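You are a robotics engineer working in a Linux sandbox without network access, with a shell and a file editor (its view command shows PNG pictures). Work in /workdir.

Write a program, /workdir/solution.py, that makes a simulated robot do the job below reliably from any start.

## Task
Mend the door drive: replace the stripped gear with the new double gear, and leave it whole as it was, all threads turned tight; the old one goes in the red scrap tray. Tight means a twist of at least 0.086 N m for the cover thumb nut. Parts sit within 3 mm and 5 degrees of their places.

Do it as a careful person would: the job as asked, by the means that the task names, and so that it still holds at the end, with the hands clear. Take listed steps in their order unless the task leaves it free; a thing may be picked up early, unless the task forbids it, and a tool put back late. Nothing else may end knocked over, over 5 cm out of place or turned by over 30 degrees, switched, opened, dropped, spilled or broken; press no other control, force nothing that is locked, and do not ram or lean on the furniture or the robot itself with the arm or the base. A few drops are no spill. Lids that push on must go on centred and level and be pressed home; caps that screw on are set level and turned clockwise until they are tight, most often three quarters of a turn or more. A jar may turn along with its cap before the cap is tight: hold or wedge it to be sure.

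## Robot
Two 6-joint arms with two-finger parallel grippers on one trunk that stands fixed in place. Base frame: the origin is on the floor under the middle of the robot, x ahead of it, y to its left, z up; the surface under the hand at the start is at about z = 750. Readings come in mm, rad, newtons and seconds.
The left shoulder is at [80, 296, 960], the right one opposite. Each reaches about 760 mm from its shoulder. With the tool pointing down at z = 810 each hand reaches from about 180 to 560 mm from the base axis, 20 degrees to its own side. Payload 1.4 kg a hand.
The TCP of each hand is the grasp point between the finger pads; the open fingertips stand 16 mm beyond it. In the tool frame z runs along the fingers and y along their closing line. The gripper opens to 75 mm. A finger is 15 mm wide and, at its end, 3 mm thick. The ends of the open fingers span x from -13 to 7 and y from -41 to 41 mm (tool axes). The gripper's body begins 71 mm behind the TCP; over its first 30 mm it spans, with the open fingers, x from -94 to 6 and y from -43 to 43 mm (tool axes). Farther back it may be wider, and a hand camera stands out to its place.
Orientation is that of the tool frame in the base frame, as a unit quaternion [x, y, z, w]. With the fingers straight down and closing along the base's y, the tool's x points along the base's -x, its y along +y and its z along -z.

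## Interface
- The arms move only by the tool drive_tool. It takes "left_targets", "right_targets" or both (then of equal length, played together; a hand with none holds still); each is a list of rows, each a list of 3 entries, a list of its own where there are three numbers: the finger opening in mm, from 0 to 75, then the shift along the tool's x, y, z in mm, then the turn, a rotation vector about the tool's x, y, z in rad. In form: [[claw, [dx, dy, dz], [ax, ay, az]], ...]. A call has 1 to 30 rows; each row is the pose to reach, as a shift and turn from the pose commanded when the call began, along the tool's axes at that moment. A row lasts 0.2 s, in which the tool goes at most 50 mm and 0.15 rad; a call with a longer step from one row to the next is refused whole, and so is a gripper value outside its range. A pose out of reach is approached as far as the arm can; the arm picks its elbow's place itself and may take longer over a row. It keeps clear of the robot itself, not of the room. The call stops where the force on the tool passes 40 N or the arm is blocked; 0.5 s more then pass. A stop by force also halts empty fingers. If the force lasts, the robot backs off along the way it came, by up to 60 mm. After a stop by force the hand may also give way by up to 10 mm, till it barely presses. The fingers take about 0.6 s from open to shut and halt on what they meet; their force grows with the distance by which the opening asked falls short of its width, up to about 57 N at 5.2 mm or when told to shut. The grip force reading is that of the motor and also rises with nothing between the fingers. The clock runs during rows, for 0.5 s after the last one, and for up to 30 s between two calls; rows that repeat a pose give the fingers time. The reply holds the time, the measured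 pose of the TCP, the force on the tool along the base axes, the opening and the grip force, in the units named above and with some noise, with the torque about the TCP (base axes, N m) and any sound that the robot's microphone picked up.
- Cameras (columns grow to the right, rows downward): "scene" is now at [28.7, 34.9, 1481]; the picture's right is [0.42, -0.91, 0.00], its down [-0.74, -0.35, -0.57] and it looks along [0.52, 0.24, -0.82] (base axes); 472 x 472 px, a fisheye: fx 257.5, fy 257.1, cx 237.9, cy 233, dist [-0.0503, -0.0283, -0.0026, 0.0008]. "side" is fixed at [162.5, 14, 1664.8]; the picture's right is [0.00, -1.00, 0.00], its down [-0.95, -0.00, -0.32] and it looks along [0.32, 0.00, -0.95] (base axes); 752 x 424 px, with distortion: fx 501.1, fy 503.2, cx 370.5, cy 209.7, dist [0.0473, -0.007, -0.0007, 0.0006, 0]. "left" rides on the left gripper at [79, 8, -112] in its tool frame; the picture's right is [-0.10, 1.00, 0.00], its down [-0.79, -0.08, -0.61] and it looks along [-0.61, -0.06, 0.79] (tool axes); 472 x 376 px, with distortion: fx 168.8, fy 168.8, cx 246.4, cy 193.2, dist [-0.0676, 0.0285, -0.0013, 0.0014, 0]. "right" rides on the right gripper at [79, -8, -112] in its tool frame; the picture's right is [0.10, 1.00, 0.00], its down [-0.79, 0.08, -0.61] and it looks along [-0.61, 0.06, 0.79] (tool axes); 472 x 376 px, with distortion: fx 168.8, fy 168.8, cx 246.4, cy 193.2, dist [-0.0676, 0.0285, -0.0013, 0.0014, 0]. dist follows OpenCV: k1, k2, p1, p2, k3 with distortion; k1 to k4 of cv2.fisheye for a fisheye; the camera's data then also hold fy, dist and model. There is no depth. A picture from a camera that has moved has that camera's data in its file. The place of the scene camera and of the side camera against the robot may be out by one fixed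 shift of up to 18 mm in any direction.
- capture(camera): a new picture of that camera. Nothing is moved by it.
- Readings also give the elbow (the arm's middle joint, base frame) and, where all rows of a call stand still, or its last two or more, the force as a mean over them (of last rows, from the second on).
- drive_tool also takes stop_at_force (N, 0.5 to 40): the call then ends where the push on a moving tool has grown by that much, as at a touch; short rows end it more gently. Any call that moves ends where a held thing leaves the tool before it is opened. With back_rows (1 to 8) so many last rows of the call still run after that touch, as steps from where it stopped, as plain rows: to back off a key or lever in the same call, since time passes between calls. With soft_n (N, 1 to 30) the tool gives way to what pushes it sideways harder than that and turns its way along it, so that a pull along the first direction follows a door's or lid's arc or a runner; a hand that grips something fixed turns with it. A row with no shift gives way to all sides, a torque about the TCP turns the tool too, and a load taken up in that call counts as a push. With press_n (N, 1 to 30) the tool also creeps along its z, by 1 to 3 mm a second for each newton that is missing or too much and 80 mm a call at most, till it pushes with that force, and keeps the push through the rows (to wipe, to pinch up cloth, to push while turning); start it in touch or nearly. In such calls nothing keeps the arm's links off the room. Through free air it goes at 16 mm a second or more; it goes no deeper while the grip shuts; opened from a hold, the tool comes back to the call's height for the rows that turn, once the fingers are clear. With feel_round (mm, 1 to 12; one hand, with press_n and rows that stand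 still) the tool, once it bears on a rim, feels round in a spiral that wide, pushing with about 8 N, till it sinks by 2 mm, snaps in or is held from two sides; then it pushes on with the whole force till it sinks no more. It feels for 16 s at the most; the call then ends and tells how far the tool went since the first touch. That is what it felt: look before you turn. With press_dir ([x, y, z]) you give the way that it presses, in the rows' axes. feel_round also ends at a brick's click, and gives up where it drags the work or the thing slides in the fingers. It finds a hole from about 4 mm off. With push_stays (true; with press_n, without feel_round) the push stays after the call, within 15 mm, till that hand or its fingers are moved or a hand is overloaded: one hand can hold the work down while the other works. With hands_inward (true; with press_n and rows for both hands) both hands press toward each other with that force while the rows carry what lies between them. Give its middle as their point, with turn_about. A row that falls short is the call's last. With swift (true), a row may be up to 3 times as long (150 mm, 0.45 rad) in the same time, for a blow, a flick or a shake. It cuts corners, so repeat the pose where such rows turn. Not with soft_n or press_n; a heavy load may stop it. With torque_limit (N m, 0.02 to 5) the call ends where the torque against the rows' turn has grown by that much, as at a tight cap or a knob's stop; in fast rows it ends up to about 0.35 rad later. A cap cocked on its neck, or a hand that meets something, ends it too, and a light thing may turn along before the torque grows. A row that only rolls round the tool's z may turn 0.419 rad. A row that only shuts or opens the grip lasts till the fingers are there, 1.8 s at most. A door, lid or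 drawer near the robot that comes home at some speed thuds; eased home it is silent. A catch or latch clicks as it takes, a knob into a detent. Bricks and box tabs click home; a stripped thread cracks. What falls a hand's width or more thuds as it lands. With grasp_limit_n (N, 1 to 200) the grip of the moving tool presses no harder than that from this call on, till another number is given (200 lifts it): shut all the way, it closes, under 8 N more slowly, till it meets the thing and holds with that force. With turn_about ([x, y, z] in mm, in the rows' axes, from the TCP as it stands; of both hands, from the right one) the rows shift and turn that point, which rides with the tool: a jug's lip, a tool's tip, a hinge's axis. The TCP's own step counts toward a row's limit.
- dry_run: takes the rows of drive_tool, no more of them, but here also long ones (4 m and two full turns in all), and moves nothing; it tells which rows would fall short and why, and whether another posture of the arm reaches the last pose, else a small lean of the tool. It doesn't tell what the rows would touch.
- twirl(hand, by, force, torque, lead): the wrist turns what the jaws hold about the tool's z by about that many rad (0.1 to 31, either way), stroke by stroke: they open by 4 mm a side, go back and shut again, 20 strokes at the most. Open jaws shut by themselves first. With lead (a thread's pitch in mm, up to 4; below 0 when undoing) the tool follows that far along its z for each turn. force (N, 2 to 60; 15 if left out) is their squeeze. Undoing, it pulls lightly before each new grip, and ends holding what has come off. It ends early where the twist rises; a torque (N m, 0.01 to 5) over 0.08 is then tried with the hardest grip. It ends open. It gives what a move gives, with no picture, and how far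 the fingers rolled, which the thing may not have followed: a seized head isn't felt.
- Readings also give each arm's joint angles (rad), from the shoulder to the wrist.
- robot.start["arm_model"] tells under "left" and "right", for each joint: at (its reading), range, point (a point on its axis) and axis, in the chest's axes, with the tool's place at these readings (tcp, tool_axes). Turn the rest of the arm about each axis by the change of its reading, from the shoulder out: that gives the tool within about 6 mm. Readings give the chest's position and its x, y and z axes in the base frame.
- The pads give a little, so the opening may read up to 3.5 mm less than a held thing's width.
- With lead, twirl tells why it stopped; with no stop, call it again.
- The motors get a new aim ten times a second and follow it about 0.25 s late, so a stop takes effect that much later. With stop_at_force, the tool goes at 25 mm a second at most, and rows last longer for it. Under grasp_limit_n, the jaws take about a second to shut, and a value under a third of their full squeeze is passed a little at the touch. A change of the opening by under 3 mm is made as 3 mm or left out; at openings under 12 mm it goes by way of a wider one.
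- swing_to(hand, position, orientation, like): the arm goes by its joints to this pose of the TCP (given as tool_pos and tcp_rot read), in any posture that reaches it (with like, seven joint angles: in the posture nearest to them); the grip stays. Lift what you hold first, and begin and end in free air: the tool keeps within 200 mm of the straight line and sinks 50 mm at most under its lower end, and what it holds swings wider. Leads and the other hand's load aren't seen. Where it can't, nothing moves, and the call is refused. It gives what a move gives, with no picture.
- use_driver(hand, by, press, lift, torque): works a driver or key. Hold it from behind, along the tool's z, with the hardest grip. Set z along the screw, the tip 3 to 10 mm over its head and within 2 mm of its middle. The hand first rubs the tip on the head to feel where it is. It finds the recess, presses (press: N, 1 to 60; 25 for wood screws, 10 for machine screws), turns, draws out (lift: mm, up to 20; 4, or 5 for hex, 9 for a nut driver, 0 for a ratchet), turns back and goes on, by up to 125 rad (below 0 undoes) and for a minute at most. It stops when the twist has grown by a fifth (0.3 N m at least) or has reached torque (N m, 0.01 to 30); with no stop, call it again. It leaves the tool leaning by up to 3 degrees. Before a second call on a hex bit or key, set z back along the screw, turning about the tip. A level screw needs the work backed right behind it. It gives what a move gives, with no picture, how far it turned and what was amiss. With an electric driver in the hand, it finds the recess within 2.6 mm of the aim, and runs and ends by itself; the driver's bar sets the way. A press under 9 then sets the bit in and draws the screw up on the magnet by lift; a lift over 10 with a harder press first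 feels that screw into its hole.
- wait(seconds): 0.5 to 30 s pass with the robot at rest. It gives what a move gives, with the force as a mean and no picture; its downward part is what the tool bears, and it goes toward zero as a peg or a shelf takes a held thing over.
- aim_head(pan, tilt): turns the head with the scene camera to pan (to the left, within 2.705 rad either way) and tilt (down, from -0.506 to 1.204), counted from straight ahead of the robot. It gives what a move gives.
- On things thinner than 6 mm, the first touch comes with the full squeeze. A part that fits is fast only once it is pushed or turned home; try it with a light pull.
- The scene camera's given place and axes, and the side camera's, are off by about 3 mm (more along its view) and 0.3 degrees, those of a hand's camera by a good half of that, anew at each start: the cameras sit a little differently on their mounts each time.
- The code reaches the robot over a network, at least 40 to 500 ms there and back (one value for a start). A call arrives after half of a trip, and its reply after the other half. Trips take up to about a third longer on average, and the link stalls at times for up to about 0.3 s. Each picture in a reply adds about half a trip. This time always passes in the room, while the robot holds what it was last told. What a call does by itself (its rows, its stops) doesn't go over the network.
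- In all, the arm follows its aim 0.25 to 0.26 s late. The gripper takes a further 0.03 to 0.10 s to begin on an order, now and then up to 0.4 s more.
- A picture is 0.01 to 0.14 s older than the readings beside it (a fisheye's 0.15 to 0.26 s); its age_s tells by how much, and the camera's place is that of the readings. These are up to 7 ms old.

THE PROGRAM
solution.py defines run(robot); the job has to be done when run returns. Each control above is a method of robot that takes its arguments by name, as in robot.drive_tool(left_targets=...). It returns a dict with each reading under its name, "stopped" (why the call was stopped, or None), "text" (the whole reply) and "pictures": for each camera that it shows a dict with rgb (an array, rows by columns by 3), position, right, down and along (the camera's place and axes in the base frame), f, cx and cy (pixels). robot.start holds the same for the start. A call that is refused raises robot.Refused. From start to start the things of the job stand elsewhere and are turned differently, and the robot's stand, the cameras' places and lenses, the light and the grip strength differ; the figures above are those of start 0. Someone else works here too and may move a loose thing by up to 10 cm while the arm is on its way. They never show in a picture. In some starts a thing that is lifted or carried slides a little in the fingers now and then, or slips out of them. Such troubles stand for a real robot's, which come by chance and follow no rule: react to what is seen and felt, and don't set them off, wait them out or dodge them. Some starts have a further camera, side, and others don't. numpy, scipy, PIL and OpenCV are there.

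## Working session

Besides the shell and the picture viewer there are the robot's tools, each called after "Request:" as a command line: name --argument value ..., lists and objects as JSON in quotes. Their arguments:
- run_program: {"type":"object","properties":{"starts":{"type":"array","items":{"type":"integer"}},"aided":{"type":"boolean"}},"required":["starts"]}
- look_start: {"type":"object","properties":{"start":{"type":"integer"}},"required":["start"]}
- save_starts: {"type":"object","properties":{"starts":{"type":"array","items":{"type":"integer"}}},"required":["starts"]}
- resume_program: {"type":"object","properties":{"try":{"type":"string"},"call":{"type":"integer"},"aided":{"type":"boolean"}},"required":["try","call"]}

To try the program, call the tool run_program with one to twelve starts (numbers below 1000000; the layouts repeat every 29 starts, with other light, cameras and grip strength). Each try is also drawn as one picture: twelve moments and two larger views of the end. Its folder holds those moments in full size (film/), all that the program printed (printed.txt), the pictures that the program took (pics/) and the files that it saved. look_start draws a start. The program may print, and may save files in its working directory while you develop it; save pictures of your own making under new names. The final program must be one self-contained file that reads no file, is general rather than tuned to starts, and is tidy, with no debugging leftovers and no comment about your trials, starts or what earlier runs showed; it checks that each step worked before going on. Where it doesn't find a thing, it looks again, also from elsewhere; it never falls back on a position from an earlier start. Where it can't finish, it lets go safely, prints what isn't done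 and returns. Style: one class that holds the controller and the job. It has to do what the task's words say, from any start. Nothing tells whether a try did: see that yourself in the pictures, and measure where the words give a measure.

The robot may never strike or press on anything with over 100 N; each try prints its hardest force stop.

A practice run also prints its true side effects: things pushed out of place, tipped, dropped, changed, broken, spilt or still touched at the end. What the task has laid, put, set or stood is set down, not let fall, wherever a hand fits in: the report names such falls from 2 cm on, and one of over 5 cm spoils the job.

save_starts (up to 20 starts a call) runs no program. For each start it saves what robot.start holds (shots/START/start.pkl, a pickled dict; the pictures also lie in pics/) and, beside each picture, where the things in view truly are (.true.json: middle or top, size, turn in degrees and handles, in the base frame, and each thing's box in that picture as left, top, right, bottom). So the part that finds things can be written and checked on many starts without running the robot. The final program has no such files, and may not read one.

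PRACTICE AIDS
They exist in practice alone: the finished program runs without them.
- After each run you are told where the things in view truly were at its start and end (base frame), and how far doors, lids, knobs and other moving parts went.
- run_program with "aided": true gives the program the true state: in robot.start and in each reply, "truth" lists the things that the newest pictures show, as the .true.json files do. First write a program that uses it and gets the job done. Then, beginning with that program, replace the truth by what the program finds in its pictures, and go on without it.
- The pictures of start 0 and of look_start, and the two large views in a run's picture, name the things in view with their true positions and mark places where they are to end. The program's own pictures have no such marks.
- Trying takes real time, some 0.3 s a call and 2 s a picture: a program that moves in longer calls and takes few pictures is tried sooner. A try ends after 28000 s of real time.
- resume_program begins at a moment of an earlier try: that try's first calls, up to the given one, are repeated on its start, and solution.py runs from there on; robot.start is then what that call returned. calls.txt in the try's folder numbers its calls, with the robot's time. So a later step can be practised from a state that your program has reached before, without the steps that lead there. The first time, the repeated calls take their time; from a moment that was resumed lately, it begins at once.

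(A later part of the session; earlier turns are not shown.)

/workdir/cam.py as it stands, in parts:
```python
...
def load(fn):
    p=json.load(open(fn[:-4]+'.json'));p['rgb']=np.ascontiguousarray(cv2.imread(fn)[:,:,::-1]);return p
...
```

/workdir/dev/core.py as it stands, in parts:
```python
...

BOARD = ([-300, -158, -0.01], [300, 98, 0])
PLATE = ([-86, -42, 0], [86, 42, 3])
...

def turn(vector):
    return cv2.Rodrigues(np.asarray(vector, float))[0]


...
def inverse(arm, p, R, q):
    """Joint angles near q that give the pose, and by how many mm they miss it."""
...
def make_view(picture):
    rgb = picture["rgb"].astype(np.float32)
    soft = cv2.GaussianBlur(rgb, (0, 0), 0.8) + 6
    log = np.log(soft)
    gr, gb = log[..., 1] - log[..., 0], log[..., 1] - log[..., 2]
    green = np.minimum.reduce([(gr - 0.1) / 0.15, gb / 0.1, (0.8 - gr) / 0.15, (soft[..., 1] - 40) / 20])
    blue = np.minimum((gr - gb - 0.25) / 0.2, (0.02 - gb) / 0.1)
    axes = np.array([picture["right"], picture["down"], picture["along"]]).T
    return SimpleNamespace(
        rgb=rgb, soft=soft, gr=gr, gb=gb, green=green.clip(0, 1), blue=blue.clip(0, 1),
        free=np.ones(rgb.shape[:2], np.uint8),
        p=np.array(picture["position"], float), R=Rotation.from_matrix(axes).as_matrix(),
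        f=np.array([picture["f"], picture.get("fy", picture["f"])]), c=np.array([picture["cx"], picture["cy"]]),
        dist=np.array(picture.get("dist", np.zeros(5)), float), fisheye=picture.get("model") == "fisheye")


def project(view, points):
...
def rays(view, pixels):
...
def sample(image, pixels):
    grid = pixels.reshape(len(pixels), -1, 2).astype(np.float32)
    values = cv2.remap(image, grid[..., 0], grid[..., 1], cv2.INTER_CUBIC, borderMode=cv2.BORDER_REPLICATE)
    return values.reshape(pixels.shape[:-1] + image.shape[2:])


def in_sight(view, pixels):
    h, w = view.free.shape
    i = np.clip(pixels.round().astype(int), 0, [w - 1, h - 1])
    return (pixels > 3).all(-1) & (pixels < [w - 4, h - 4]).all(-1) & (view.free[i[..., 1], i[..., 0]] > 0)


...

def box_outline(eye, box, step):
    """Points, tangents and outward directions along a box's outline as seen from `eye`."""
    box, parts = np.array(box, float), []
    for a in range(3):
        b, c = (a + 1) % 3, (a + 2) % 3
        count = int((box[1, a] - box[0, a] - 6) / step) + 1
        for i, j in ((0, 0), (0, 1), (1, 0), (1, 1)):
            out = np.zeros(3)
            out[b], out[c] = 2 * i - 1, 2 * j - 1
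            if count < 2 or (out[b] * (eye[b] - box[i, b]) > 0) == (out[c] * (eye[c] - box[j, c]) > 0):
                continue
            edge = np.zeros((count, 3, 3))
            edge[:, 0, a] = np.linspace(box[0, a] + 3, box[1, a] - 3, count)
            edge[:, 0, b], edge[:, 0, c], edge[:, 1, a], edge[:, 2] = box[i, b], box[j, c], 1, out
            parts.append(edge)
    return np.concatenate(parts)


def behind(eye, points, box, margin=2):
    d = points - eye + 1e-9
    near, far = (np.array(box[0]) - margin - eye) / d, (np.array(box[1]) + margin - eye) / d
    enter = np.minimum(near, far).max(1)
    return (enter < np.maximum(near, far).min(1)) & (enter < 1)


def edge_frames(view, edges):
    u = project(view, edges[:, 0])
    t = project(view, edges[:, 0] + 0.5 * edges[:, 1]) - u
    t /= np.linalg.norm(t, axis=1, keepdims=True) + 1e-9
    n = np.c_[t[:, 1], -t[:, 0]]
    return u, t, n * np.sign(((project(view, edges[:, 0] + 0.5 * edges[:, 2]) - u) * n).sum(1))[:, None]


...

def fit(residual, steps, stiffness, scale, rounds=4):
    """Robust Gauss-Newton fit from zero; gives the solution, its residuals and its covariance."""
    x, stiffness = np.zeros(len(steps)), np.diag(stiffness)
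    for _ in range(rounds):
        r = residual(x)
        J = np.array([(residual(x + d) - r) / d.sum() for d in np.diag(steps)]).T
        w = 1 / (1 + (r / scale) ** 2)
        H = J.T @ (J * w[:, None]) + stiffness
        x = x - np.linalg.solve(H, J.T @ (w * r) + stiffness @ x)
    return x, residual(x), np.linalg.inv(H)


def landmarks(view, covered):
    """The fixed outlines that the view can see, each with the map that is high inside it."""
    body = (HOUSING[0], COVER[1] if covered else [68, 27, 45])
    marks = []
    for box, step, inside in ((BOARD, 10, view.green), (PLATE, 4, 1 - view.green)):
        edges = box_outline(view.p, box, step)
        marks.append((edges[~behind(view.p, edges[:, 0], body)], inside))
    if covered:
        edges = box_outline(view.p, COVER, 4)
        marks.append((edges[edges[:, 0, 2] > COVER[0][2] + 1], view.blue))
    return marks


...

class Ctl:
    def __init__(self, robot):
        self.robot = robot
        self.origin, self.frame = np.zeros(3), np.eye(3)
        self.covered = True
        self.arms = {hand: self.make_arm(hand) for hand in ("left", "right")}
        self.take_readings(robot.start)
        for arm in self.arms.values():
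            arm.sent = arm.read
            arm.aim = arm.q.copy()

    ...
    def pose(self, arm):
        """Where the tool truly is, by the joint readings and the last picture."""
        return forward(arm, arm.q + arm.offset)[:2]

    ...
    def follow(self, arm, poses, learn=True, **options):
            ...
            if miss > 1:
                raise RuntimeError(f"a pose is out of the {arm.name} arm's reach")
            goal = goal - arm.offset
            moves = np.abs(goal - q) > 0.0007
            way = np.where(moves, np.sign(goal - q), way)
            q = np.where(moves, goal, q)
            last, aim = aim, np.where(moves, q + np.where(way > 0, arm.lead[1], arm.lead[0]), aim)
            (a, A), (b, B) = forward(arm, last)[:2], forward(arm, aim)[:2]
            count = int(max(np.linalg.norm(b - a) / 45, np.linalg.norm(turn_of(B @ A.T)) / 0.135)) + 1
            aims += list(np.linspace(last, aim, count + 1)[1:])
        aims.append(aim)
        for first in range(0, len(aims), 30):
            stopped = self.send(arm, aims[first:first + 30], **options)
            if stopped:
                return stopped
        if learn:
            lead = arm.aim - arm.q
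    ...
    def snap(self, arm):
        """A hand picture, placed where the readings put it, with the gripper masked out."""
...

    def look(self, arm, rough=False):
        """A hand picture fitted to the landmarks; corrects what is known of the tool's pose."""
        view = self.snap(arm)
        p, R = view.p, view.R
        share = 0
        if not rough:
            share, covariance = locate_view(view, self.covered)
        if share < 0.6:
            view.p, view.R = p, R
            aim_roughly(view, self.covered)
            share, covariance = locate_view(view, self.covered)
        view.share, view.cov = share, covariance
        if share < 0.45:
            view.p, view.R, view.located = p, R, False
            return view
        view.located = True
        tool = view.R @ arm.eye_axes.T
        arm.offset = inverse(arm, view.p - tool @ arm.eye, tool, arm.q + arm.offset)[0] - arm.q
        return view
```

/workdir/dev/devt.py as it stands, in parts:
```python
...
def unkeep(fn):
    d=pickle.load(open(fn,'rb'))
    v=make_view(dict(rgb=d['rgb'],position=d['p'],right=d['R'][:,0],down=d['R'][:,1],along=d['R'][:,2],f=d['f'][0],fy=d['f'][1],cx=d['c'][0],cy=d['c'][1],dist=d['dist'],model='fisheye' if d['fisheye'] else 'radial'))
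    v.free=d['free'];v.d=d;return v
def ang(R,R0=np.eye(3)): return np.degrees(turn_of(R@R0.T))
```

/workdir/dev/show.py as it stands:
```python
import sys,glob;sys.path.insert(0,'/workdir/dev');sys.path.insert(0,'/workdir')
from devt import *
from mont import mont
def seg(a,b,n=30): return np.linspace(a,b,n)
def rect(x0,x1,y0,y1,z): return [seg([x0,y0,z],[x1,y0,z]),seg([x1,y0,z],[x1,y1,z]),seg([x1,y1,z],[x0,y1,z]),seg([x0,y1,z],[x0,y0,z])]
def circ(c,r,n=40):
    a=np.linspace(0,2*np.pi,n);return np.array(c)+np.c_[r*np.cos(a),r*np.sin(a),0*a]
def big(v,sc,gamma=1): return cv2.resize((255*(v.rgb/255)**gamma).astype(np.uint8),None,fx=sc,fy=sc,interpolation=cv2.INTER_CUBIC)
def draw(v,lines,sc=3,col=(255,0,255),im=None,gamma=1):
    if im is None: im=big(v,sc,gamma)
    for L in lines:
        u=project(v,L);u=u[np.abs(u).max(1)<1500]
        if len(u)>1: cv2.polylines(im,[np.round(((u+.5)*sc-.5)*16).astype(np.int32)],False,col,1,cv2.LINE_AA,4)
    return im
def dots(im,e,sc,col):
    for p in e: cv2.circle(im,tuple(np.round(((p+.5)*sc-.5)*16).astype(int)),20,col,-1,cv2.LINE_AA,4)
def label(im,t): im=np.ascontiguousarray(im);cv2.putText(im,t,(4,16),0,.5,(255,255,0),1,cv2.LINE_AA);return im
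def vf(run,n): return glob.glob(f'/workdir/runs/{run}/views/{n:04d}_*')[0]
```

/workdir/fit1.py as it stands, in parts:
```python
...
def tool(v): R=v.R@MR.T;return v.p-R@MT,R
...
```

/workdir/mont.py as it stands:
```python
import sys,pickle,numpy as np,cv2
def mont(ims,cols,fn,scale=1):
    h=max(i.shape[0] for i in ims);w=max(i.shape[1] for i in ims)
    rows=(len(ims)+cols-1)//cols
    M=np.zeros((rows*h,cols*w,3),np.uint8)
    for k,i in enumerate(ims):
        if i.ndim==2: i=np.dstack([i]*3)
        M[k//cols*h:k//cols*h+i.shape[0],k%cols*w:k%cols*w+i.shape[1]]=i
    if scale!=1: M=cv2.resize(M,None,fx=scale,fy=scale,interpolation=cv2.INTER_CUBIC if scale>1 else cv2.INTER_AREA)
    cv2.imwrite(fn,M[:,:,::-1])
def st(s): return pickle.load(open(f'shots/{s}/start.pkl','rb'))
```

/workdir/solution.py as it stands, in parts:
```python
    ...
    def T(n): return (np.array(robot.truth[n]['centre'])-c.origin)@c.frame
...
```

View /workdir/v/a.png

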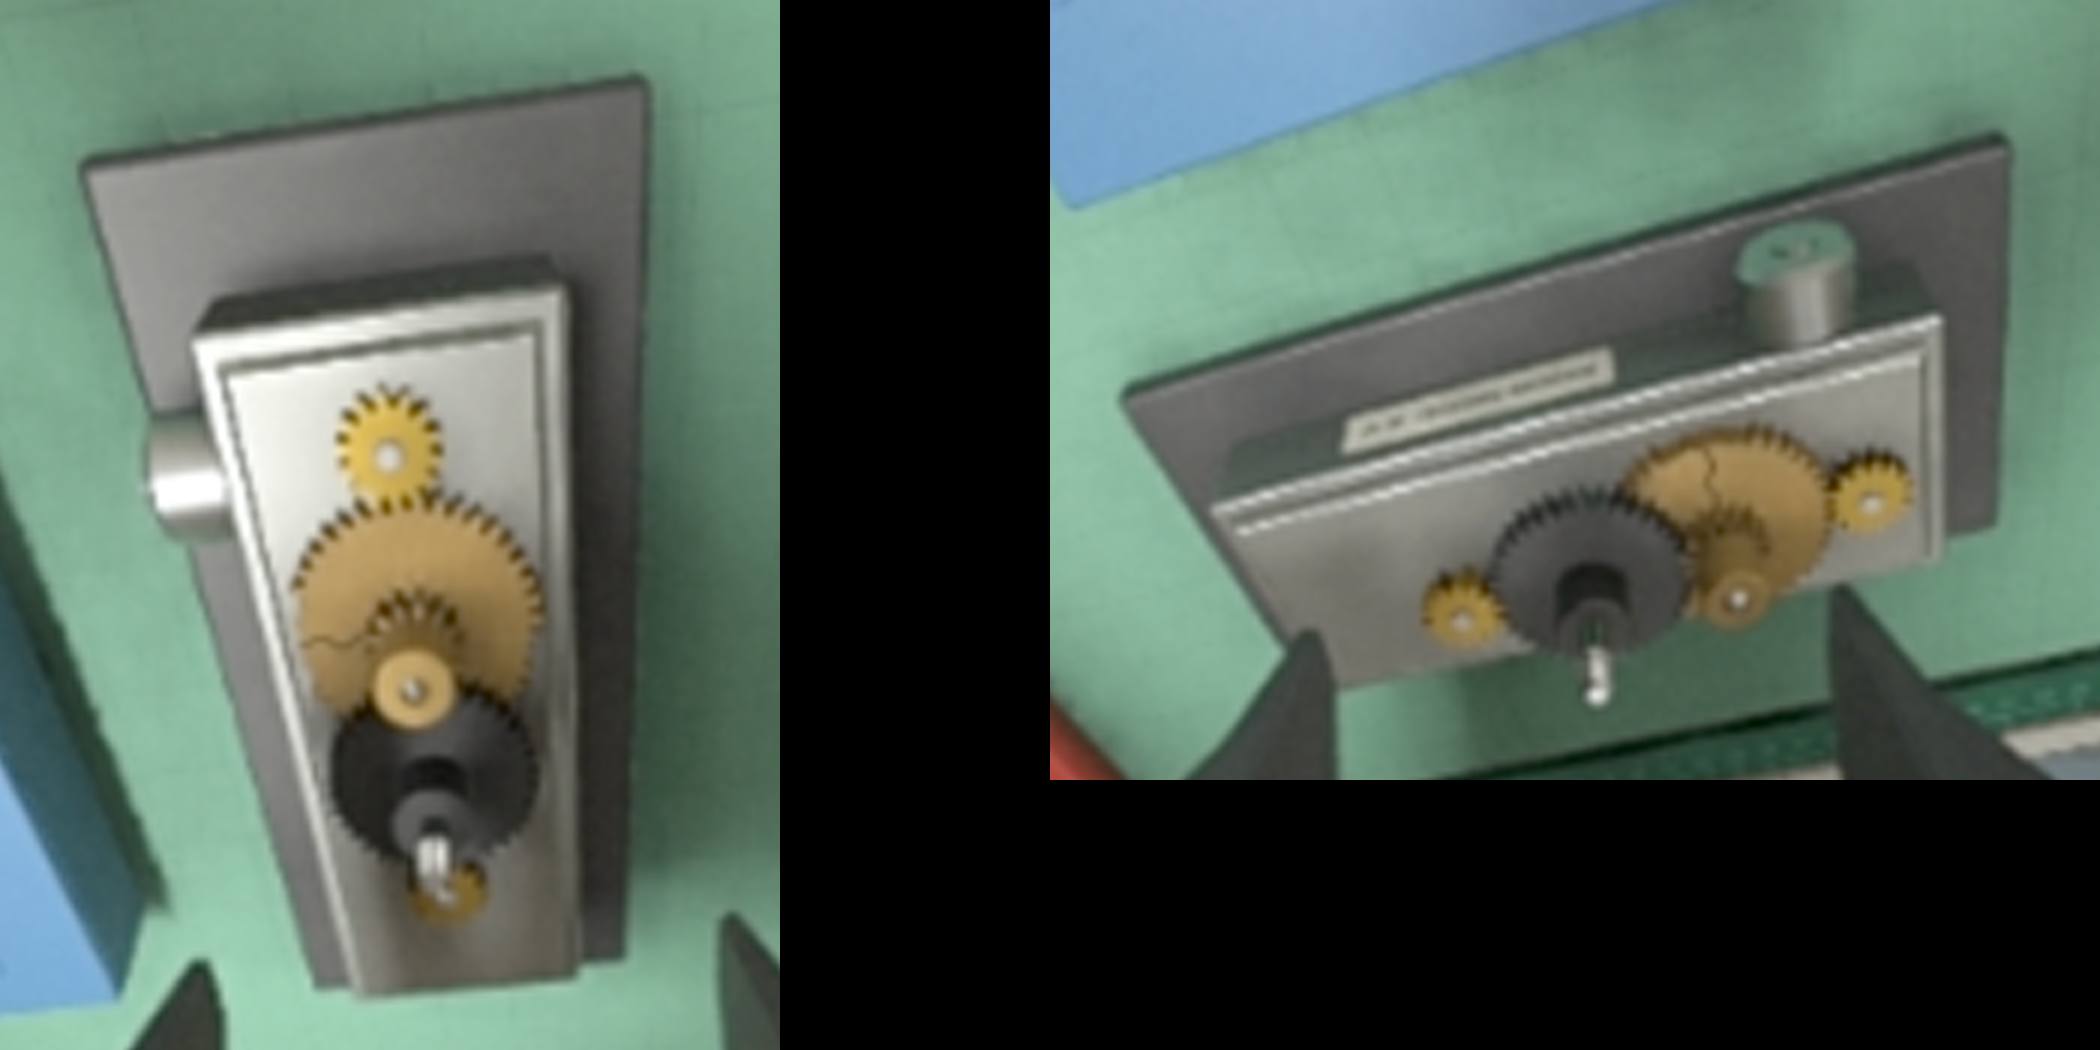

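```bash
cd /workdir; cat > bun1.py <<'EOF'
import sys;sys.path.insert(0,'dev')
from show import *
from scipy.optimize import least_squares
def excess(v):
    r=v.rgb;return r[...,1]-0.62*r[...,0]-0.38*r[...,2]
def refine(view,lin,e,t,n):
    s=np.arange(-2.5,2.51,.5)
    for _ in range(3):
        line=e[:,None]+s[:,None]*n[:,None]
        c=sum(sample(lin,line+k*t[:,None]) for k in(-1,0,1))/3
        slope=np.maximum(-np.diff(c),0)**2+1e-9
        e=e+(slope@(s[1:]-.25)/slope.sum(1))[:,None]*n
    return e,c[:,:2].mean(1)-c[:,-2:].mean(1)
def seek(view,edges,inside,lin,reach):
    u,t,n=edge_frames(view,edges);s=np.arange(-reach-1.5,reach+1.51,.5)
    profile=sample(inside,u[:,None]+s[:,None]*n[:,None]);fall,s=profile[:,:-6]-profile[:,6:],s[3:-3]
    best=np.argmax(fall*(1-.3*np.abs(s)/reach),1)
    e,con=refine(view,lin,u+s[best,None]*n,t,n)
    return e,n,(fall[np.arange(len(u)),best]>.45)&(con>8)&in_sight(view,u)&in_sight(view,e)
names='dx dy dyaw px py pt hx hy hz kx ky kz grow'.split()
g0=np.array([1,-1,0,86,42,4,68,27,33,64,23,36,0.])
def boxes(g): return [([-g[3],-g[4],0],[g[3],g[4],g[5]]),([-g[6],-g[7],g[5]],[g[6],g[7],g[8]]),([-g[9],-g[10],g[8]],[g[9],g[10],g[11]])]
def place(g,P): return P@turn([0,0,g[2]]).T+[g[0],g[1],0]
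vs=[unkeep(f) for f in sorted(glob.glob('runs/009_start3/views/*_in.pkl'))]
cov=([-78,-138,0],[62,-80,36])
for v in vs: v.E=excess(v)
g=g0.copy()
for reach,sc in((6,2),(4,1),(2,.4),(2,.3)):
    obs=[]
    B=boxes(g)
    for v in vs:
        o=[]
        ed=box_outline(v.p,BOARD,8);ed=ed[~behind(v.p,ed[:,0],cov)&~behind(v.p,ed[:,0],([-86,-42,0],[86,42,62]))&~behind(v.p,ed[:,0],([157,19,0],[253,105,18]))]
        ed=ed[in_sight(v,project(v,ed[:,0]))]
        e,n,ok=seek(v,ed,v.green,v.E,reach);o.append((-1,ed[ok,0],e[ok],n[ok]))
        for i,b in enumerate(B):
            ed=box_outline(v.p,b,2.5);keepm=~behind(v.p,ed[:,0],cov)
            for j,b2 in enumerate(B):
                if j!=i:
                    far=v.p+(ed[:,0]+ed[:,2]*1.0-v.p)*3;keepm&=~behind(v.p,far,b2,0)
            ed=ed[keepm]
            if not len(ed): continue
            rel=(ed[:,0]-b[0])/(np.array(b[1])-b[0]);ed[:,0]=place(g,ed[:,0])
            e,n,ok=seek(v,ed,1-v.green,-v.E,reach);o.append((i,rel[ok],e[ok],-n[ok]))
        obs.append(o)
    base=[(v.p.copy(),v.R.copy()) for v in vs]
    def res(x,split=False):
        gg=g+x[:len(g)];B=boxes(gg);out=[]
        for k,(v,o) in enumerate(zip(vs,obs)):
            y=x[len(g)+6*k:][:6];v.p=base[k][0]+y[:3];v.R=turn(y[3:]*.01)@base[k][1]
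            for i,P,e,n in o:
                if i>=0: P=place(gg,B[i][0]+P*(np.array(B[i][1])-B[i][0]))
                out.append(((project(v,P)-e)*n).sum(1)+gg[-1])
        if split: return out
        return np.concatenate(out+[(gg-g0)*[.01,.01,1,3,3,.05,3,3,.05,.05,.05,.05,1]])
    r=least_squares(res,np.zeros(len(g)+6*len(vs)),loss='cauchy',f_scale=sc,max_nfev=12)
    out=res(r.x,True);g=g+r.x[:len(g)];print(dict(zip(names,g.round(3))),'mad',np.median(np.abs(np.concatenate(out))))
k=0;ims=[]
for v,o in zip(vs,obs):
    B=boxes(g);im=draw(v,[place(g,l) for b in B for l in rect(b[0][0],b[1][0],b[0][1],b[1][1],b[1][2])]+[circ(place(g,np.array([-25,0,61.])),6),circ(place(g,np.array([0,0,76.])),2.5)],sc=4,gamma=.8)
    s=''
    for i,P,e,n in o:
        s+=' | %d n=%d med %.2f mad %.2f'%(i,len(P),np.median(out[k]) if len(P) else 0,np.median(np.abs(out[k])) if len(P) else 0);dots(im,e[np.abs(out[k])<.5],4,(0,255,255));dots(im,e[np.abs(out[k])>=.5],4,(255,0,0));k+=1
    print(v.p,s);u=project(v,[-10,0,20]).round().astype(int);ims.append(im[max(0,u[1]-85)*4:(u[1]+65)*4,(u[0]-80)*4:(u[0]+80)*4])
mont([ims[i] for i in(1,3,4,5,6,7)],3,'v/a.png')
pickle.dump((g,[(v.p,v.R) for v in vs]),open('bun1.pkl','wb'))
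EOF
time python bun1.py
```

```text
{'dx': np.float64(1.372), 'dy': np.float64(-0.391), 'dyaw': np.float64(-0.002), 'px': np.float64(85.631), 'py': np.float64(42.125), 'pt': np.float64(9.515), 'hx': np.float64(68.213), 'hy': np.float64(27.151), 'hz': np.float64(32.608), 'kx': np.float64(65.734), 'ky': np.float64(25.256), 'kz': np.float64(34.693), 'grow': np.float64(0.38)} mad 0.13522702939726888
{'dx': np.float64(1.547), 'dy': np.float64(-0.412), 'dyaw': np.float64(-0.002), 'px': np.float64(85.67), 'py': np.float64(41.973), 'pt': np.float64(9.157), 'hx': np.float64(67.934), 'hy': np.float64(27.011), 'hz': np.float64(32.176), 'kx': np.float64(66.946), 'ky': np.float64(26.284), 'kz': np.float64(33.059), 'grow': np.float64(0.276)} mad 0.12052036139472469
{'dx': np.float64(0.936), 'dy': np.float64(-0.311), 'dyaw': np.float64(-0.002), 'px': np.float64(85.714), 'py': np.float64(41.966), 'pt': np.float64(8.878), 'hx': np.float64(68.021), 'hy': np.float64(27.033), 'hz': np.float64(31.795), 'kx': np.float64(68.23), 'ky': np.float64(27.103), 'kz': np.float64(31.639), 'grow': np.float64(0.236)} mad 0.10044732315970739
{'dx': np.float64(0.776), 'dy': np.float64(-0.282), 'dyaw': np.float64(-0.002), 'px': np.float64(85.727), 'py': np.float64(41.974), 'pt': np.float64(8.819), 'hx': np.float64(68.03), 'hy': np.float64(27.041), 'hz': np.float64(31.748), 'kx': np.float64(68.314), 'ky': np.float64(27.162), 'kz': np.float64(31.515), 'grow': np.float64(0.23)} mad 0.09580339725010986
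[-116.57  -12.77  225.09]  | -1 n=59 med -0.01 mad 0.07 | 0 n=158 med 0.00 mad 0.06 | 1 n=22 med -0.02 mad 0.04 | 2 n=22 med -0.05 mad 0.05
[-101.09   11.02  203.29]  | -1 n=55 med 0.05 mad 0.13 | 0 n=173 med 0.04 mad 0.09 | 1 n=22 med 0.01 mad 0.05 | 2 n=22 med -0.03 mad 0.04
[-132.3     7.93  189.58]  | -1 n=30 med 0.03 mad 0.07 | 0 n=154 med 0.03 mad 0.08 | 1 n=28 med 0.02 mad 0.06 | 2 n=28 med 0.02 mad 0.06
[-165.56    0.64  174.75]  | -1 n=34 med 0.03 mad 0.09 | 0 n=174 med -0.04 mad 0.13 | 1 n=34 med 0.08 mad 0.14 | 2 n=34 med 0.07 mad 0.13
[-104.94 -105.88  192.27]  | -1 n=77 med 0.00 mad 0.06 | 0 n=117 med -0.03 mad 0.07 | 1 n=57 med 0.09 mad 0.50 | 2 n=56 med 0.16 mad 0.48
[ -24.52 -123.81  189.94]  | -1 n=47 med 0.13 mad 0.26 | 0 n=129 med -0.02 mad 0.08 | 1 n=39 med 0.05 mad 0.51 | 2 n=39 med 0.10 mad 0.47
[-96.46  97.51 191.25]  | -1 n=84 med -0.04 mad 0.08 | 0 n=89 med -0.26 mad 0.26 | 1 n=50 med 0.01 mad 0.20 | 2 n=48 med 0.04 mad 0.16
[-208.28   -8.99  123.32]  | -1 n=42 med 0.07 mad 0.08 | 0 n=148 med 0.01 mad 0.07 | 1 n=37 med 0.09 mad 0.10 | 2 n=37 med 0.05 mad 0.06
[-165.35    6.83  214.94]  | -1 n=51 med 0.00 mad 0.06 | 0 n=157 med 0.04 mad 0.10 | 1 n=28 med -0.03 mad 0.04 | 2 n=28 med -0.04 mad 0.05
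real	0m3.292s
user	0m5.739s
sys	0m0.157s
```

View /workdir/v/a.png

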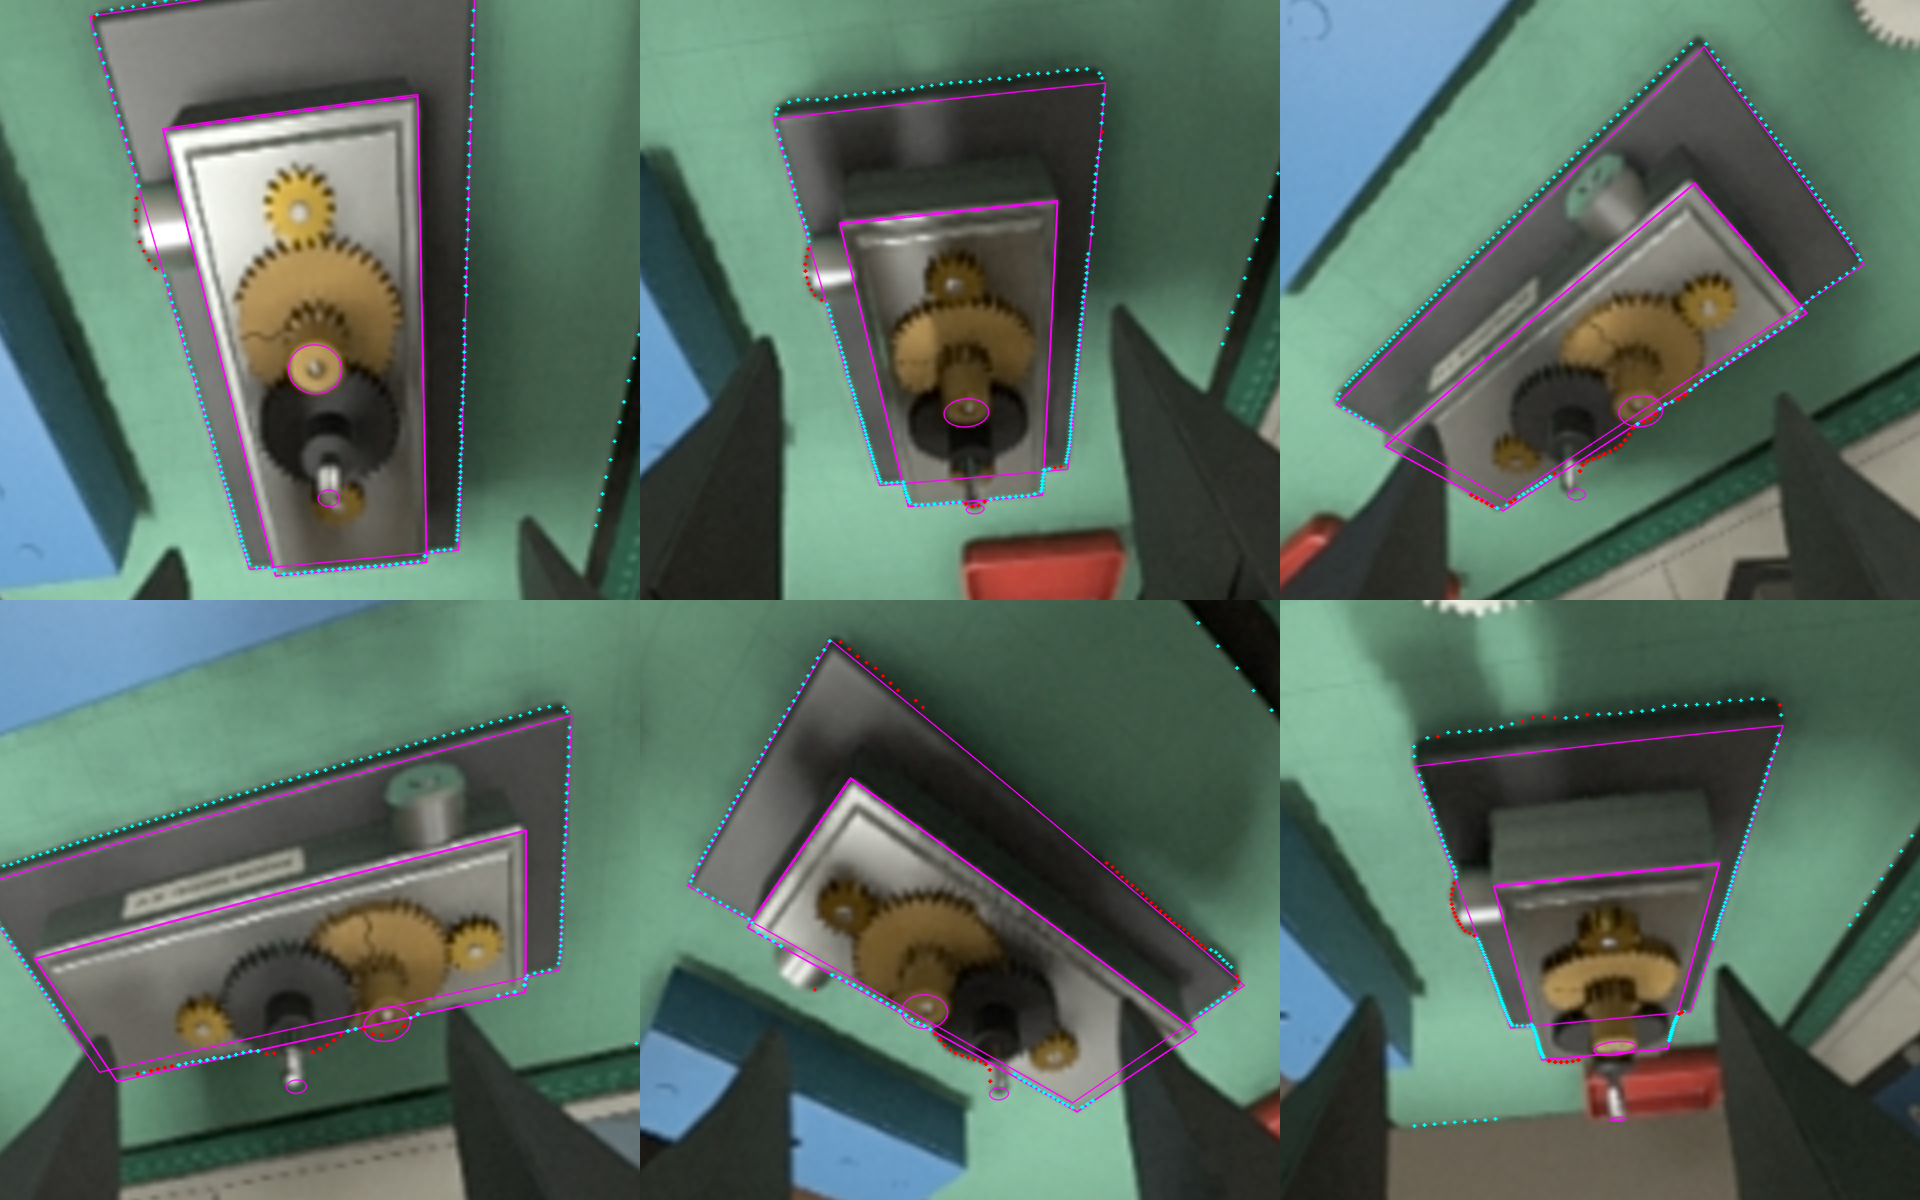

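```bash
cd /workdir; sed -n 168,196p runs/007_start3/calls.txt | tr '\n' ';'; python - <<'EOF'
import sys;sys.path.insert(0,'dev')
from show import *
from mont import st
s=st(3);m=s['arm_model']['left']
for k in m: print(k,np.array(m[k]))
d=pickle.load(open('runs/007_start3/state_off.pkl','rb'));L=d['arms']['left']
print('axis7 in tool',L.tool.T@L.axes[5],L.tool.T@(L.points[5]-L.tcp),L.tool.T@(L.points[4]-L.tcp),L.tool.T@(L.points[3]-L.tcp));print(L.limits)
EOF
```

```text
168 326.5 s drive_tool;169 332.9 s drive_tool;170 334.1 s drive_tool;171 335.1 s drive_tool;172 336.4 s drive_tool;173 342.6 s drive_tool;174 342.7 s capture;175 343.7 s drive_tool;176 344.7 s drive_tool;177 346.7 s drive_tool;178 352.9 s drive_tool;179 354.0 s drive_tool;180 355.0 s drive_tool;181 356.4 s drive_tool;182 362.6 s drive_tool;183 362.6 s capture;184 363.7 s drive_tool;185 365.9 s drive_tool;186 372.3 s drive_tool;187 373.4 s drive_tool;188 374.4 s drive_tool;189 375.8 s drive_tool;190 382.0 s drive_tool;191 382.1 s capture;192 383.1 s drive_tool;193 385.1 s drive_tool;194 391.2 s drive_tool;at [0.5  0.19 0.   1.59 1.35 1.58 0.49]
range [[-2.58  3.02]
 [-1.54  2.06]
 [ 0.    0.  ]
 [ 0.03  3.05]
 [-1.54  1.54]
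 [ 0.03  3.11]
 [-2.06  2.06]]
point [[ 60.  300.  -40.9]
 [ 77.6 290.5   0. ]
 [ 77.6 290.5   0. ]
 [121.7 266.6 259.2]
 [343.4 146.8 267.2]
 [378.9 127.6 193.6]
 [344.6 146.5 157.9]]
axis [[ 0.    0.   -1.  ]
 [ 0.48  0.88  0.  ]
 [ 0.    0.    0.  ]
 [ 0.48  0.88  0.  ]
 [ 0.48  0.88  0.  ]
 [ 0.88 -0.48  0.01]
 [-0.01 -0.    1.  ]]
slides [False False False False False False False]
tcp [302.2 146.7  26.4]
tool_axes [[-1.    0.   -0.01]
 [ 0.    1.    0.  ]
 [ 0.01  0.   -1.  ]]
axis7 in tool [-0. -0. -1.] [ -44.03    0.03 -130.96] [ -78.8   -18.77 -166.26] [ -44.18    0.46 -240.27]
[[-2.58  3.02]
 [-1.54  2.06]
 [ 0.35  3.05]
 [-1.54  1.54]
 [ 0.03  3.11]
 [-2.06  2.06]]
```

```bash
cd /workdir; cp dev/core.py dev/core_old.py; python - <<'EOF'
s=open('dev/core.py').read()
a=s.index("BOARD = (");b=s.index("def turn(vector)")
s=s[:a]+'''
def block(x, y, low, high):
    return np.array([[i * x, j * y, z] for i in (-1, 1) for j in (-1, 1) for z in (low, high)], float)


def drum(radius, low, high):
    return np.array([[radius * np.cos(a), radius * np.sin(a), z]
                     for a in np.arange(24) * np.pi / 12 for z in (low, high)])


SHAPES = {
    "board": [block(300, 128, -0.01, 0) - [0, 30, 0]],
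    "drive": [block(85.8, 42, 0, 8.7), block(68, 27, 8, 32), block(63.5, 22.5, 32, 35.3)],
    "works": [drum(20, 36, 62) - [25, 0, 0], drum(18, 36, 62), drum(3, 36, 77), block(10, 10, 8, 32) - [45, 33, 0]],
    "tray": [block(48, 43, 0, 18)],
    "cover": [block(68, 27, 0, 33.5)],
    "nut": [drum(8.8, 0, 13)],
    "output gear": [drum(16.8, 0, 5), drum(6, 5, 18)],
    "old gear": [drum(18.8, 0, 5), drum(7.5, 5, 12), drum(6, 12, 25)],
    "new gear": [drum(18.8, 0, 5), drum(7.5, 5, 12), drum(6, 12, 25)],
}


'''+s[b:]
s=s.replace('''        rgb=rgb, soft=soft, gr=gr, gb=gb, green=green.clip(0, 1), blue=blue.clip(0, 1),''','''        rgb=rgb, soft=soft, gr=gr, gb=gb, green=(green.clip(0, 1), excess), grey=(1 - green.clip(0, 1), -excess),
        blue=(blue.clip(0, 1), rgb[..., 2] - rgb[..., 1]),''')
s=s.replace('''    axes = np.array([picture["right"]''','''    excess = rgb @ np.float32([-0.62, 1, -0.38])
    axes = np.array([picture["right"]''')
a=s.index("def box_outline");b=s.index("def fit(residual")
s=s[:a]+'''def shadow(eye, points):
    """Where the points appear on the plane z = 0, as seen from `eye`."""
    return eye[:2] + (points[:, :2] - eye[:2]) * eye[2] / np.maximum(eye[2] - points[:, 2:], 1)


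def hull(eye, solid):
    """The corners of a convex solid that make up its outline, anticlockwise."""
    return solid[cv2.convexHull(shadow(eye, solid).astype(np.float32), returnPoints=False)[:, 0]]


def clearance(eye, points, solid):
    """How far outside the solid's outline the points appear."""
    corners = shadow(eye, hull(eye, solid))
    sides = np.roll(corners, -1, 0) - corners
    normals = sides[:, ::-1] * [1, -1] / (np.linalg.norm(sides, axis=1, keepdims=True) + 1e-9)
    return (shadow(eye, points) @ normals.T - (corners * normals).sum(1)).max(1)


def outline(eye, solids, others, step):
    """Points and tangents along the outline of some solids, where no other solid is in line with it."""
    parts = []
    for solid in solids:
        corners = hull(eye, solid)
        corners = np.vstack([corners, corners[:1]])
        run = np.r_[0, np.cumsum(np.linalg.norm(np.diff(shadow(eye, corners), axis=0), axis=1))]
        at = np.arange(step / 2, run[-1], step)
        a, b = (np.column_stack([np.interp(at + s, run, column) for column in corners.T]) for s in (-0.2, 0.2))
        keep = np.ones(len(at), bool)
        for other in solids + others:
            if other is not solid:
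                keep &= clearance(eye, a, other) > (3 if any(other is o for o in others) else 1)
        parts.append(np.stack([(a + b) / 2, b - a], 1)[keep])
    return np.concatenate(parts)


def edge_frames(view, edges):
    u = project(view, edges[:, 0])
    t = project(view, edges[:, 0] + edges[:, 1]) - u
    t /= np.linalg.norm(t, axis=1, keepdims=True) + 1e-9
    return u, t, t[:, ::-1] * [-1, 1]


def find_edges(view, edges, colour, reach):
    """Where the colour falls off across each model edge: point, normal, found."""
    inside, linear = getattr(view, colour)
    u, t, n = edge_frames(view, edges)
    s = np.arange(-reach - 1.5, reach + 1.51, 0.5)
    profile = sample(inside, u[:, None] + s[:, None] * n[:, None])
    fall, s = profile[:, :-6] - profile[:, 6:], s[3:-3]
    best = np.argmax(fall * (1 - 0.3 * np.abs(s) / reach), 1)
    found = (fall[np.arange(len(u)), best] > 0.45) & in_sight(view, u)
    e, s = u + s[best, None] * n, np.arange(-2.5, 2.51, 0.5)
    for _ in range(3):
        line = e[:, None] + s[:, None] * n[:, None]
        profile = sum(sample(linear, line + k * t[:, None]) for k in (-1, 0, 1)) / 3
        slope = np.maximum(-np.diff(profile), 0) ** 2 + 1e-9
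        e = e + (slope @ (s[1:] - 0.25) / slope.sum(1))[:, None] * n
    return e, n, found & (profile[:, :2].mean(1) - profile[:, -2:].mean(1) > 8) & in_sight(view, e)


'''+s[b:]
a=s.index("def landmarks(");b=s.index("class Ctl")
s=s[:a]+'''def placed(thing):
    return [solid @ thing.R.T + thing.p for solid in thing.shape]


def make_thing(name, p, R=None):
    return SimpleNamespace(name=name, shape=SHAPES[name], p=np.array(p, float), R=np.eye(3) if R is None else R)


def landmarks(view, things):
    """Outlines of the board and the drive where they are in sight, each with the colour inside it."""
    marks = []
    for name, step, colour in (("board", 8, "green"), ("drive", 3.5, "grey")):
        others = [solid for thing in things.values() if thing.name not in (name, "board") for solid in placed(thing)]
        marks.append((outline(view.p, placed(things[name]), others, step), colour))
    return marks


def aim_roughly(view, things, span=0.15):
    """Turn the view until the landmarks lie about on their outlines."""
    sides = []
    for edges, colour in landmarks(view, things):
        u, _, n = edge_frames(view, edges)
        near = (np.abs(u - view.c) < 300).all(1)
        if near.any():
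            pair = view.p + 100 * rays(view, np.stack([u - 4 * n, u + 4 * n], 1)[near])
            sides.append((pair, cv2.GaussianBlur(getattr(view, colour)[0], (0, 0), 2)))
    start, best = view.R, (-1, view.R)
    steps = np.arange(-span, span + 0.01, 0.03)
    for vector in np.stack(np.meshgrid(steps, steps, [-0.05, 0, 0.05]), -1).reshape(-1, 3):
        view.R, score = start @ turn(vector), 0
        for pair, inside in sides:
            u = project(view, pair)
            i = u[in_sight(view, u).all(1)].round().astype(int)
            score += (inside[i[:, 0, 1], i[:, 0, 0]] - inside[i[:, 1, 1], i[:, 1, 0]]).sum()
        if score > best[0]:
            best = score, view.R
    view.R = best[1]


def locate_view(view, things, stages=((12, 4), (7, 2), (4, 1), (2, 0.4), (2, 0.3))):
    """Fit the view's pose to the landmarks; gives the share of them that agree and the board's shift."""
    p, R, x = view.p, view.R, np.zeros(9)
    for reach, scale in stages:
        found, sought = [], 0
        for edges, colour in landmarks(view, things):
            edges = edges[in_sight(view, project(view, edges[:, 0]))]
            if len(edges):
                e, n, ok = find_edges(view, edges, colour, reach)
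                found.append((edges[ok, 0], e[ok], n[ok], np.full(ok.sum(), colour == "green")))
                sought += len(edges)
        if sum(len(f[0]) for f in found) < 25:
            return 0, np.zeros(3)
        points, e, n, on_board = (np.concatenate(part) for part in zip(*found))

        def residual(x):
            view.p, view.R = p + x[:3], turn(x[3:6]) @ R
            moved = np.where(on_board[:, None], points @ turn([0, 0, x[8]]).T + [x[6], x[7], 0], points)
            return ((project(view, moved) - e) * n).sum(1) + np.where(on_board, 0.2, -0.2)

        x, r, view.cov = fit(residual, x, [1e-2] * 3 + [1e-4] * 3 + [1e-2, 1e-2, 1e-4], [0.02] * 3 + [100] * 3 + [3, 3, 3e4], scale)
    view.dbg = (points, e, n, r, on_board)
    return (np.abs(r) < 0.7).sum() / sought, x[6:]


'''+s[b:]
s=s.replace('''def fit(residual, steps, stiffness, scale, rounds=4):
    """Robust Gauss-Newton fit from zero; gives the solution, its residuals and its covariance."""
    x, stiffness = np.zeros(len(steps)), np.diag(stiffness)''','''def fit(residual, x, steps, stiffness, scale, rounds=4):
    """Robust Gauss-Newton fit from x, drawn towards zero; gives the solution, its residuals and its covariance."""
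    stiffness = np.diag(stiffness)''')
s=s.replace("        self.covered = True\n","        self.things = {}\n")
a=s.index("    def look(self")
s=s[:a]+'''    def carry_along(self, arm):
        if arm.held:
            p, R = self.pose(arm)
            arm.held.p, arm.held.R = p + R @ arm.hold[0], R @ arm.hold[1]

    def look(self, arm, rough=False):
        """A hand picture fitted to the landmarks; corrects what is known of the tool's pose."""
        view = self.snap(arm)
        self.carry_along(arm)
        p, R = view.p, view.R
        share = 0
        if not rough:
            share, shift = locate_view(view, self.things)
        if share < 0.6:
            view.p, view.R = p, R
            aim_roughly(view, self.things)
            share, shift = locate_view(view, self.things)
        view.share, view.shift = share, shift
        if share < 0.45:
            view.p, view.R, view.located = p, R, False
            return view
        view.located = True
        board = self.things["board"]
        board.p, board.R = turn([0, 0, shift[2]]) @ board.p + [*shift[:2], 0], turn([0, 0, shift[2]]) @ board.R
        tool = view.R @ arm.eye_axes.T
        arm.offset = inverse(arm, view.p - tool @ arm.eye, tool, arm.q + arm.offset)[0] - arm.q
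        self.carry_along(arm)
        return view
'''
s=s.replace("/ 0.135)) + 1","/ 0.147)) + 1")
open('dev/core.py','w').write(s)
EOF
cat > t1.py <<'EOF'
import sys;sys.path.insert(0,'dev')
from show import *
def things_of(v):
    t=v.d['truth'];D=lambda n:(np.array(t[n]['centre'])-v.d['origin'])@v.d['frame']
    yaw0=np.arctan2(v.d['frame'][1,0],v.d['frame'][0,0])
    th={n:make_thing(n,[0,0,0]) for n in('board','drive','works')};th['tray']=make_thing('tray',[205,62,0])
    for n,k,h in(('cover','drive cover',17),('nut','cover thumb nut',6.5),('new gear','double gear',12.5)):
        if k in t: th[n]=make_thing(n,D(k)-[0,0,h],turn([0,0,np.radians(t[k]['yaw'])-yaw0]))
    return th
if __name__=='__main__':
  board=None;ims=[]
  for f in sorted(glob.glob('runs/005_start3/views/*'))[-3:]+sorted(glob.glob('runs/007_start3/views/*'))[::3]+sorted(glob.glob('runs/009_start3/views/*')):
    v=unkeep(f);th=things_of(v);p=v.p
    if board: th['board']=board
    board=th['board']
    t0=time.time();sh,x=locate_view(v,th);board.p=board.p+[*x[:2],0];board.R=turn([0,0,x[2]])@board.R
    pts,e,n,r,ob=v.dbg
    print(f[-20:],'%.2f'%sh,v.p,v.p-p,'board',board.p[:2],'%.2f'%ang(board.R)[2],'n',ob.sum(),(~ob).sum(),'mad %.2f %.2f'%(np.median(np.abs(r[ob])),np.median(np.abs(r[~ob]))),'%.2fs'%(time.time()-t0))
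EOF
python t1.py
```

```text
/views/0049_back.pkl 0.79 [-108.23   40.12  181.4 ] [ 2.11  1.15 -0.72] board [-0.   -0.12] -0.01 n 60 54 mad 0.04 0.12 0.05s
/views/0055_grip.pkl 0.78 [-94.24  38.3  177.  ] [ 1.77 -0.33  0.06] board [-0.01 -0.12] 0.02 n 63 57 mad 0.05 0.09 0.05s
iews/0057_turned.pkl 0.90 [  -4.39 -106.91  173.93] [ 0.48 -1.57 -1.85] board [-0.01 -0.35] 0.01 n 44 64 mad 0.30 0.06 0.06s
/views/0005_back.pkl 0.76 [-100.57   44.02  178.38] [ 1.71  1.79 -1.45] board [-0.01 -0.38] 0.02 n 57 50 mad 0.05 0.05 0.05s
/views/0031_back.pkl 0.77 [-96.43  39.85 178.47] [ 1.8   1.45 -1.18] board [-0.01 -0.38] -0.01 n 56 53 mad 0.04 0.11 0.04s
/views/0056_back.pkl 0.74 [-95.52  38.61 181.67] [ 1.58  1.24 -1.04] board [-0.01 -0.31] 0.01 n 56 50 mad 0.05 0.08 0.04s
/views/0083_back.pkl 0.77 [-96.31  41.25 180.77] [ 1.59  0.87 -0.86] board [-0.01 -0.29] -0.03 n 57 54 mad 0.05 0.08 0.04s
/views/0109_back.pkl 0.73 [-95.8   38.43 181.3 ] [-0.07  0.76 -0.64] board [-0.02 -0.24] 0.05 n 57 48 mad 0.05 0.07 0.04s
/views/0134_back.pkl 0.81 [-97.1   39.26 183.07] [-0.14  0.62 -0.66] board [-0.03 -0.22] 0.06 n 57 58 mad 0.04 0.08 0.04s
views/0002_nutup.pkl 1.00 [  -4.   -109.56  201.21] [-0.33 -1.79 -1.6 ] board [-0.05 -0.52] 0.12 n 70 61 mad 0.19 0.06 0.05s
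views/0004_carry.pkl 0.98 [-227.56  -31.13  200.79] [-0.37 -0.36 -0.05] board [-0.05 -0.54] 0.10 n 79 52 mad 0.05 0.14 0.05s
/views/0006_over.pkl 0.87 [-253.62  -53.57  129.6 ] [ 0.27 -0.54  0.04] board [-0.05 -0.57] 0.10 n 58 32 mad 0.04 0.09 0.05s
/views/0010_left.pkl 0.98 [-255.3   -53.31  152.42] [-0.36  0.23  0.07] board [-0.05 -0.5 ] 0.04 n 54 55 mad 0.07 0.05 0.06s
/0014_abovecover.pkl 0.82 [-102.45   12.59  197.61] [ 0.62  0.87 -0.27] board [-0.04 -0.4 ] 0.11 n 75 61 mad 0.08 0.13 0.05s
/0019_abovecover.pkl 0.78 [-103.63    7.99  182.09] [ 0.18  0.3  -0.34] board [-0.05 -0.27] 0.13 n 50 66 mad 0.04 0.11 0.04s
ews/0021_atcover.pkl 0.85 [-103.14    8.2   156.39] [ 0.12 -0.04 -0.32] board [-0.05 -0.21] 0.14 n 44 68 mad 0.03 0.14 0.04s
s/0023_gripcover.pkl 0.87 [-103.69    7.05  151.94] [-0.02 -0.15 -0.26] board [-0.05 -0.24] 0.10 n 50 52 mad 0.05 0.12 0.03s
ews/0025_coverup.pkl 0.94 [-102.52    9.1   205.51] [ 1.13  1.52 -2.56] board [-0.05 -0.17] 0.07 n 60 42 mad 0.04 0.08 0.04s
s/0028_coverover.pkl 0.65 [-112.01  -91.48  132.5 ] [-0.19 -2.98  0.65] board [-0.05 -0.16] -0.02 n 15 27 mad 0.04 0.19 0.04s
s/0032_leftcover.pkl 0.64 [-110.48  -79.8   181.44] [-0.36 -3.86  0.92] board [-0.06 -0.17] -0.16 n 93 32 mad 0.08 0.38 0.05s
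t3/views/0034_in.pkl 0.91 [-117.62  -12.29  224.96] [0.65 1.81 1.37] board [-0.01  0.02] -0.05 n 61 126 mad 0.11 0.08 0.06s
t3/views/0036_in.pkl 0.96 [-102.14   11.45  203.19] [1.5  1.82 2.65] board [0.04 0.08] 0.03 n 56 138 mad 0.10 0.09 0.06s
t3/views/0038_in.pkl 0.87 [-133.45    8.74  189.27] [-2.58 -4.4   0.38] board [0.04 0.07] 0.13 n 31 111 mad 0.08 0.07 0.06s
t3/views/0040_in.pkl 0.98 [-167.23    0.97  174.39] [-4.76 -4.13  0.25] board [0.04 0.25] 0.08 n 34 143 mad 0.07 0.09 0.05s
t3/views/0042_in.pkl 0.96 [-105.82 -105.36  192.66] [-0.2  -2.22 -0.56] board [-0. -0.] 0.04 n 99 104 mad 0.07 0.12 0.04s
t3/views/0044_in.pkl 0.93 [ -25.42 -123.6   190.48] [-3.55 -2.4  -2.04] board [-0.   -0.07] -0.00 n 64 106 mad 0.22 0.11 0.04s
t3/views/0047_in.pkl 0.73 [-97.61  97.22 191.55] [ 1.34 -2.89  4.5 ] board [0.01 0.33] 0.12 n 84 78 mad 0.09 0.11 0.04s
t3/views/0049_in.pkl 0.97 [-209.36   -9.14  123.11] [-0.29 -3.68  0.71] board [0.01 0.26] 0.12 n 57 106 mad 0.07 0.06 0.05s
t3/views/0051_in.pkl 0.84 [-166.35    7.33  214.69] [-0.91 -5.7   1.65] board [0.02 0.22] 0.14 n 52 113 mad 0.08 0.09 0.06s
```

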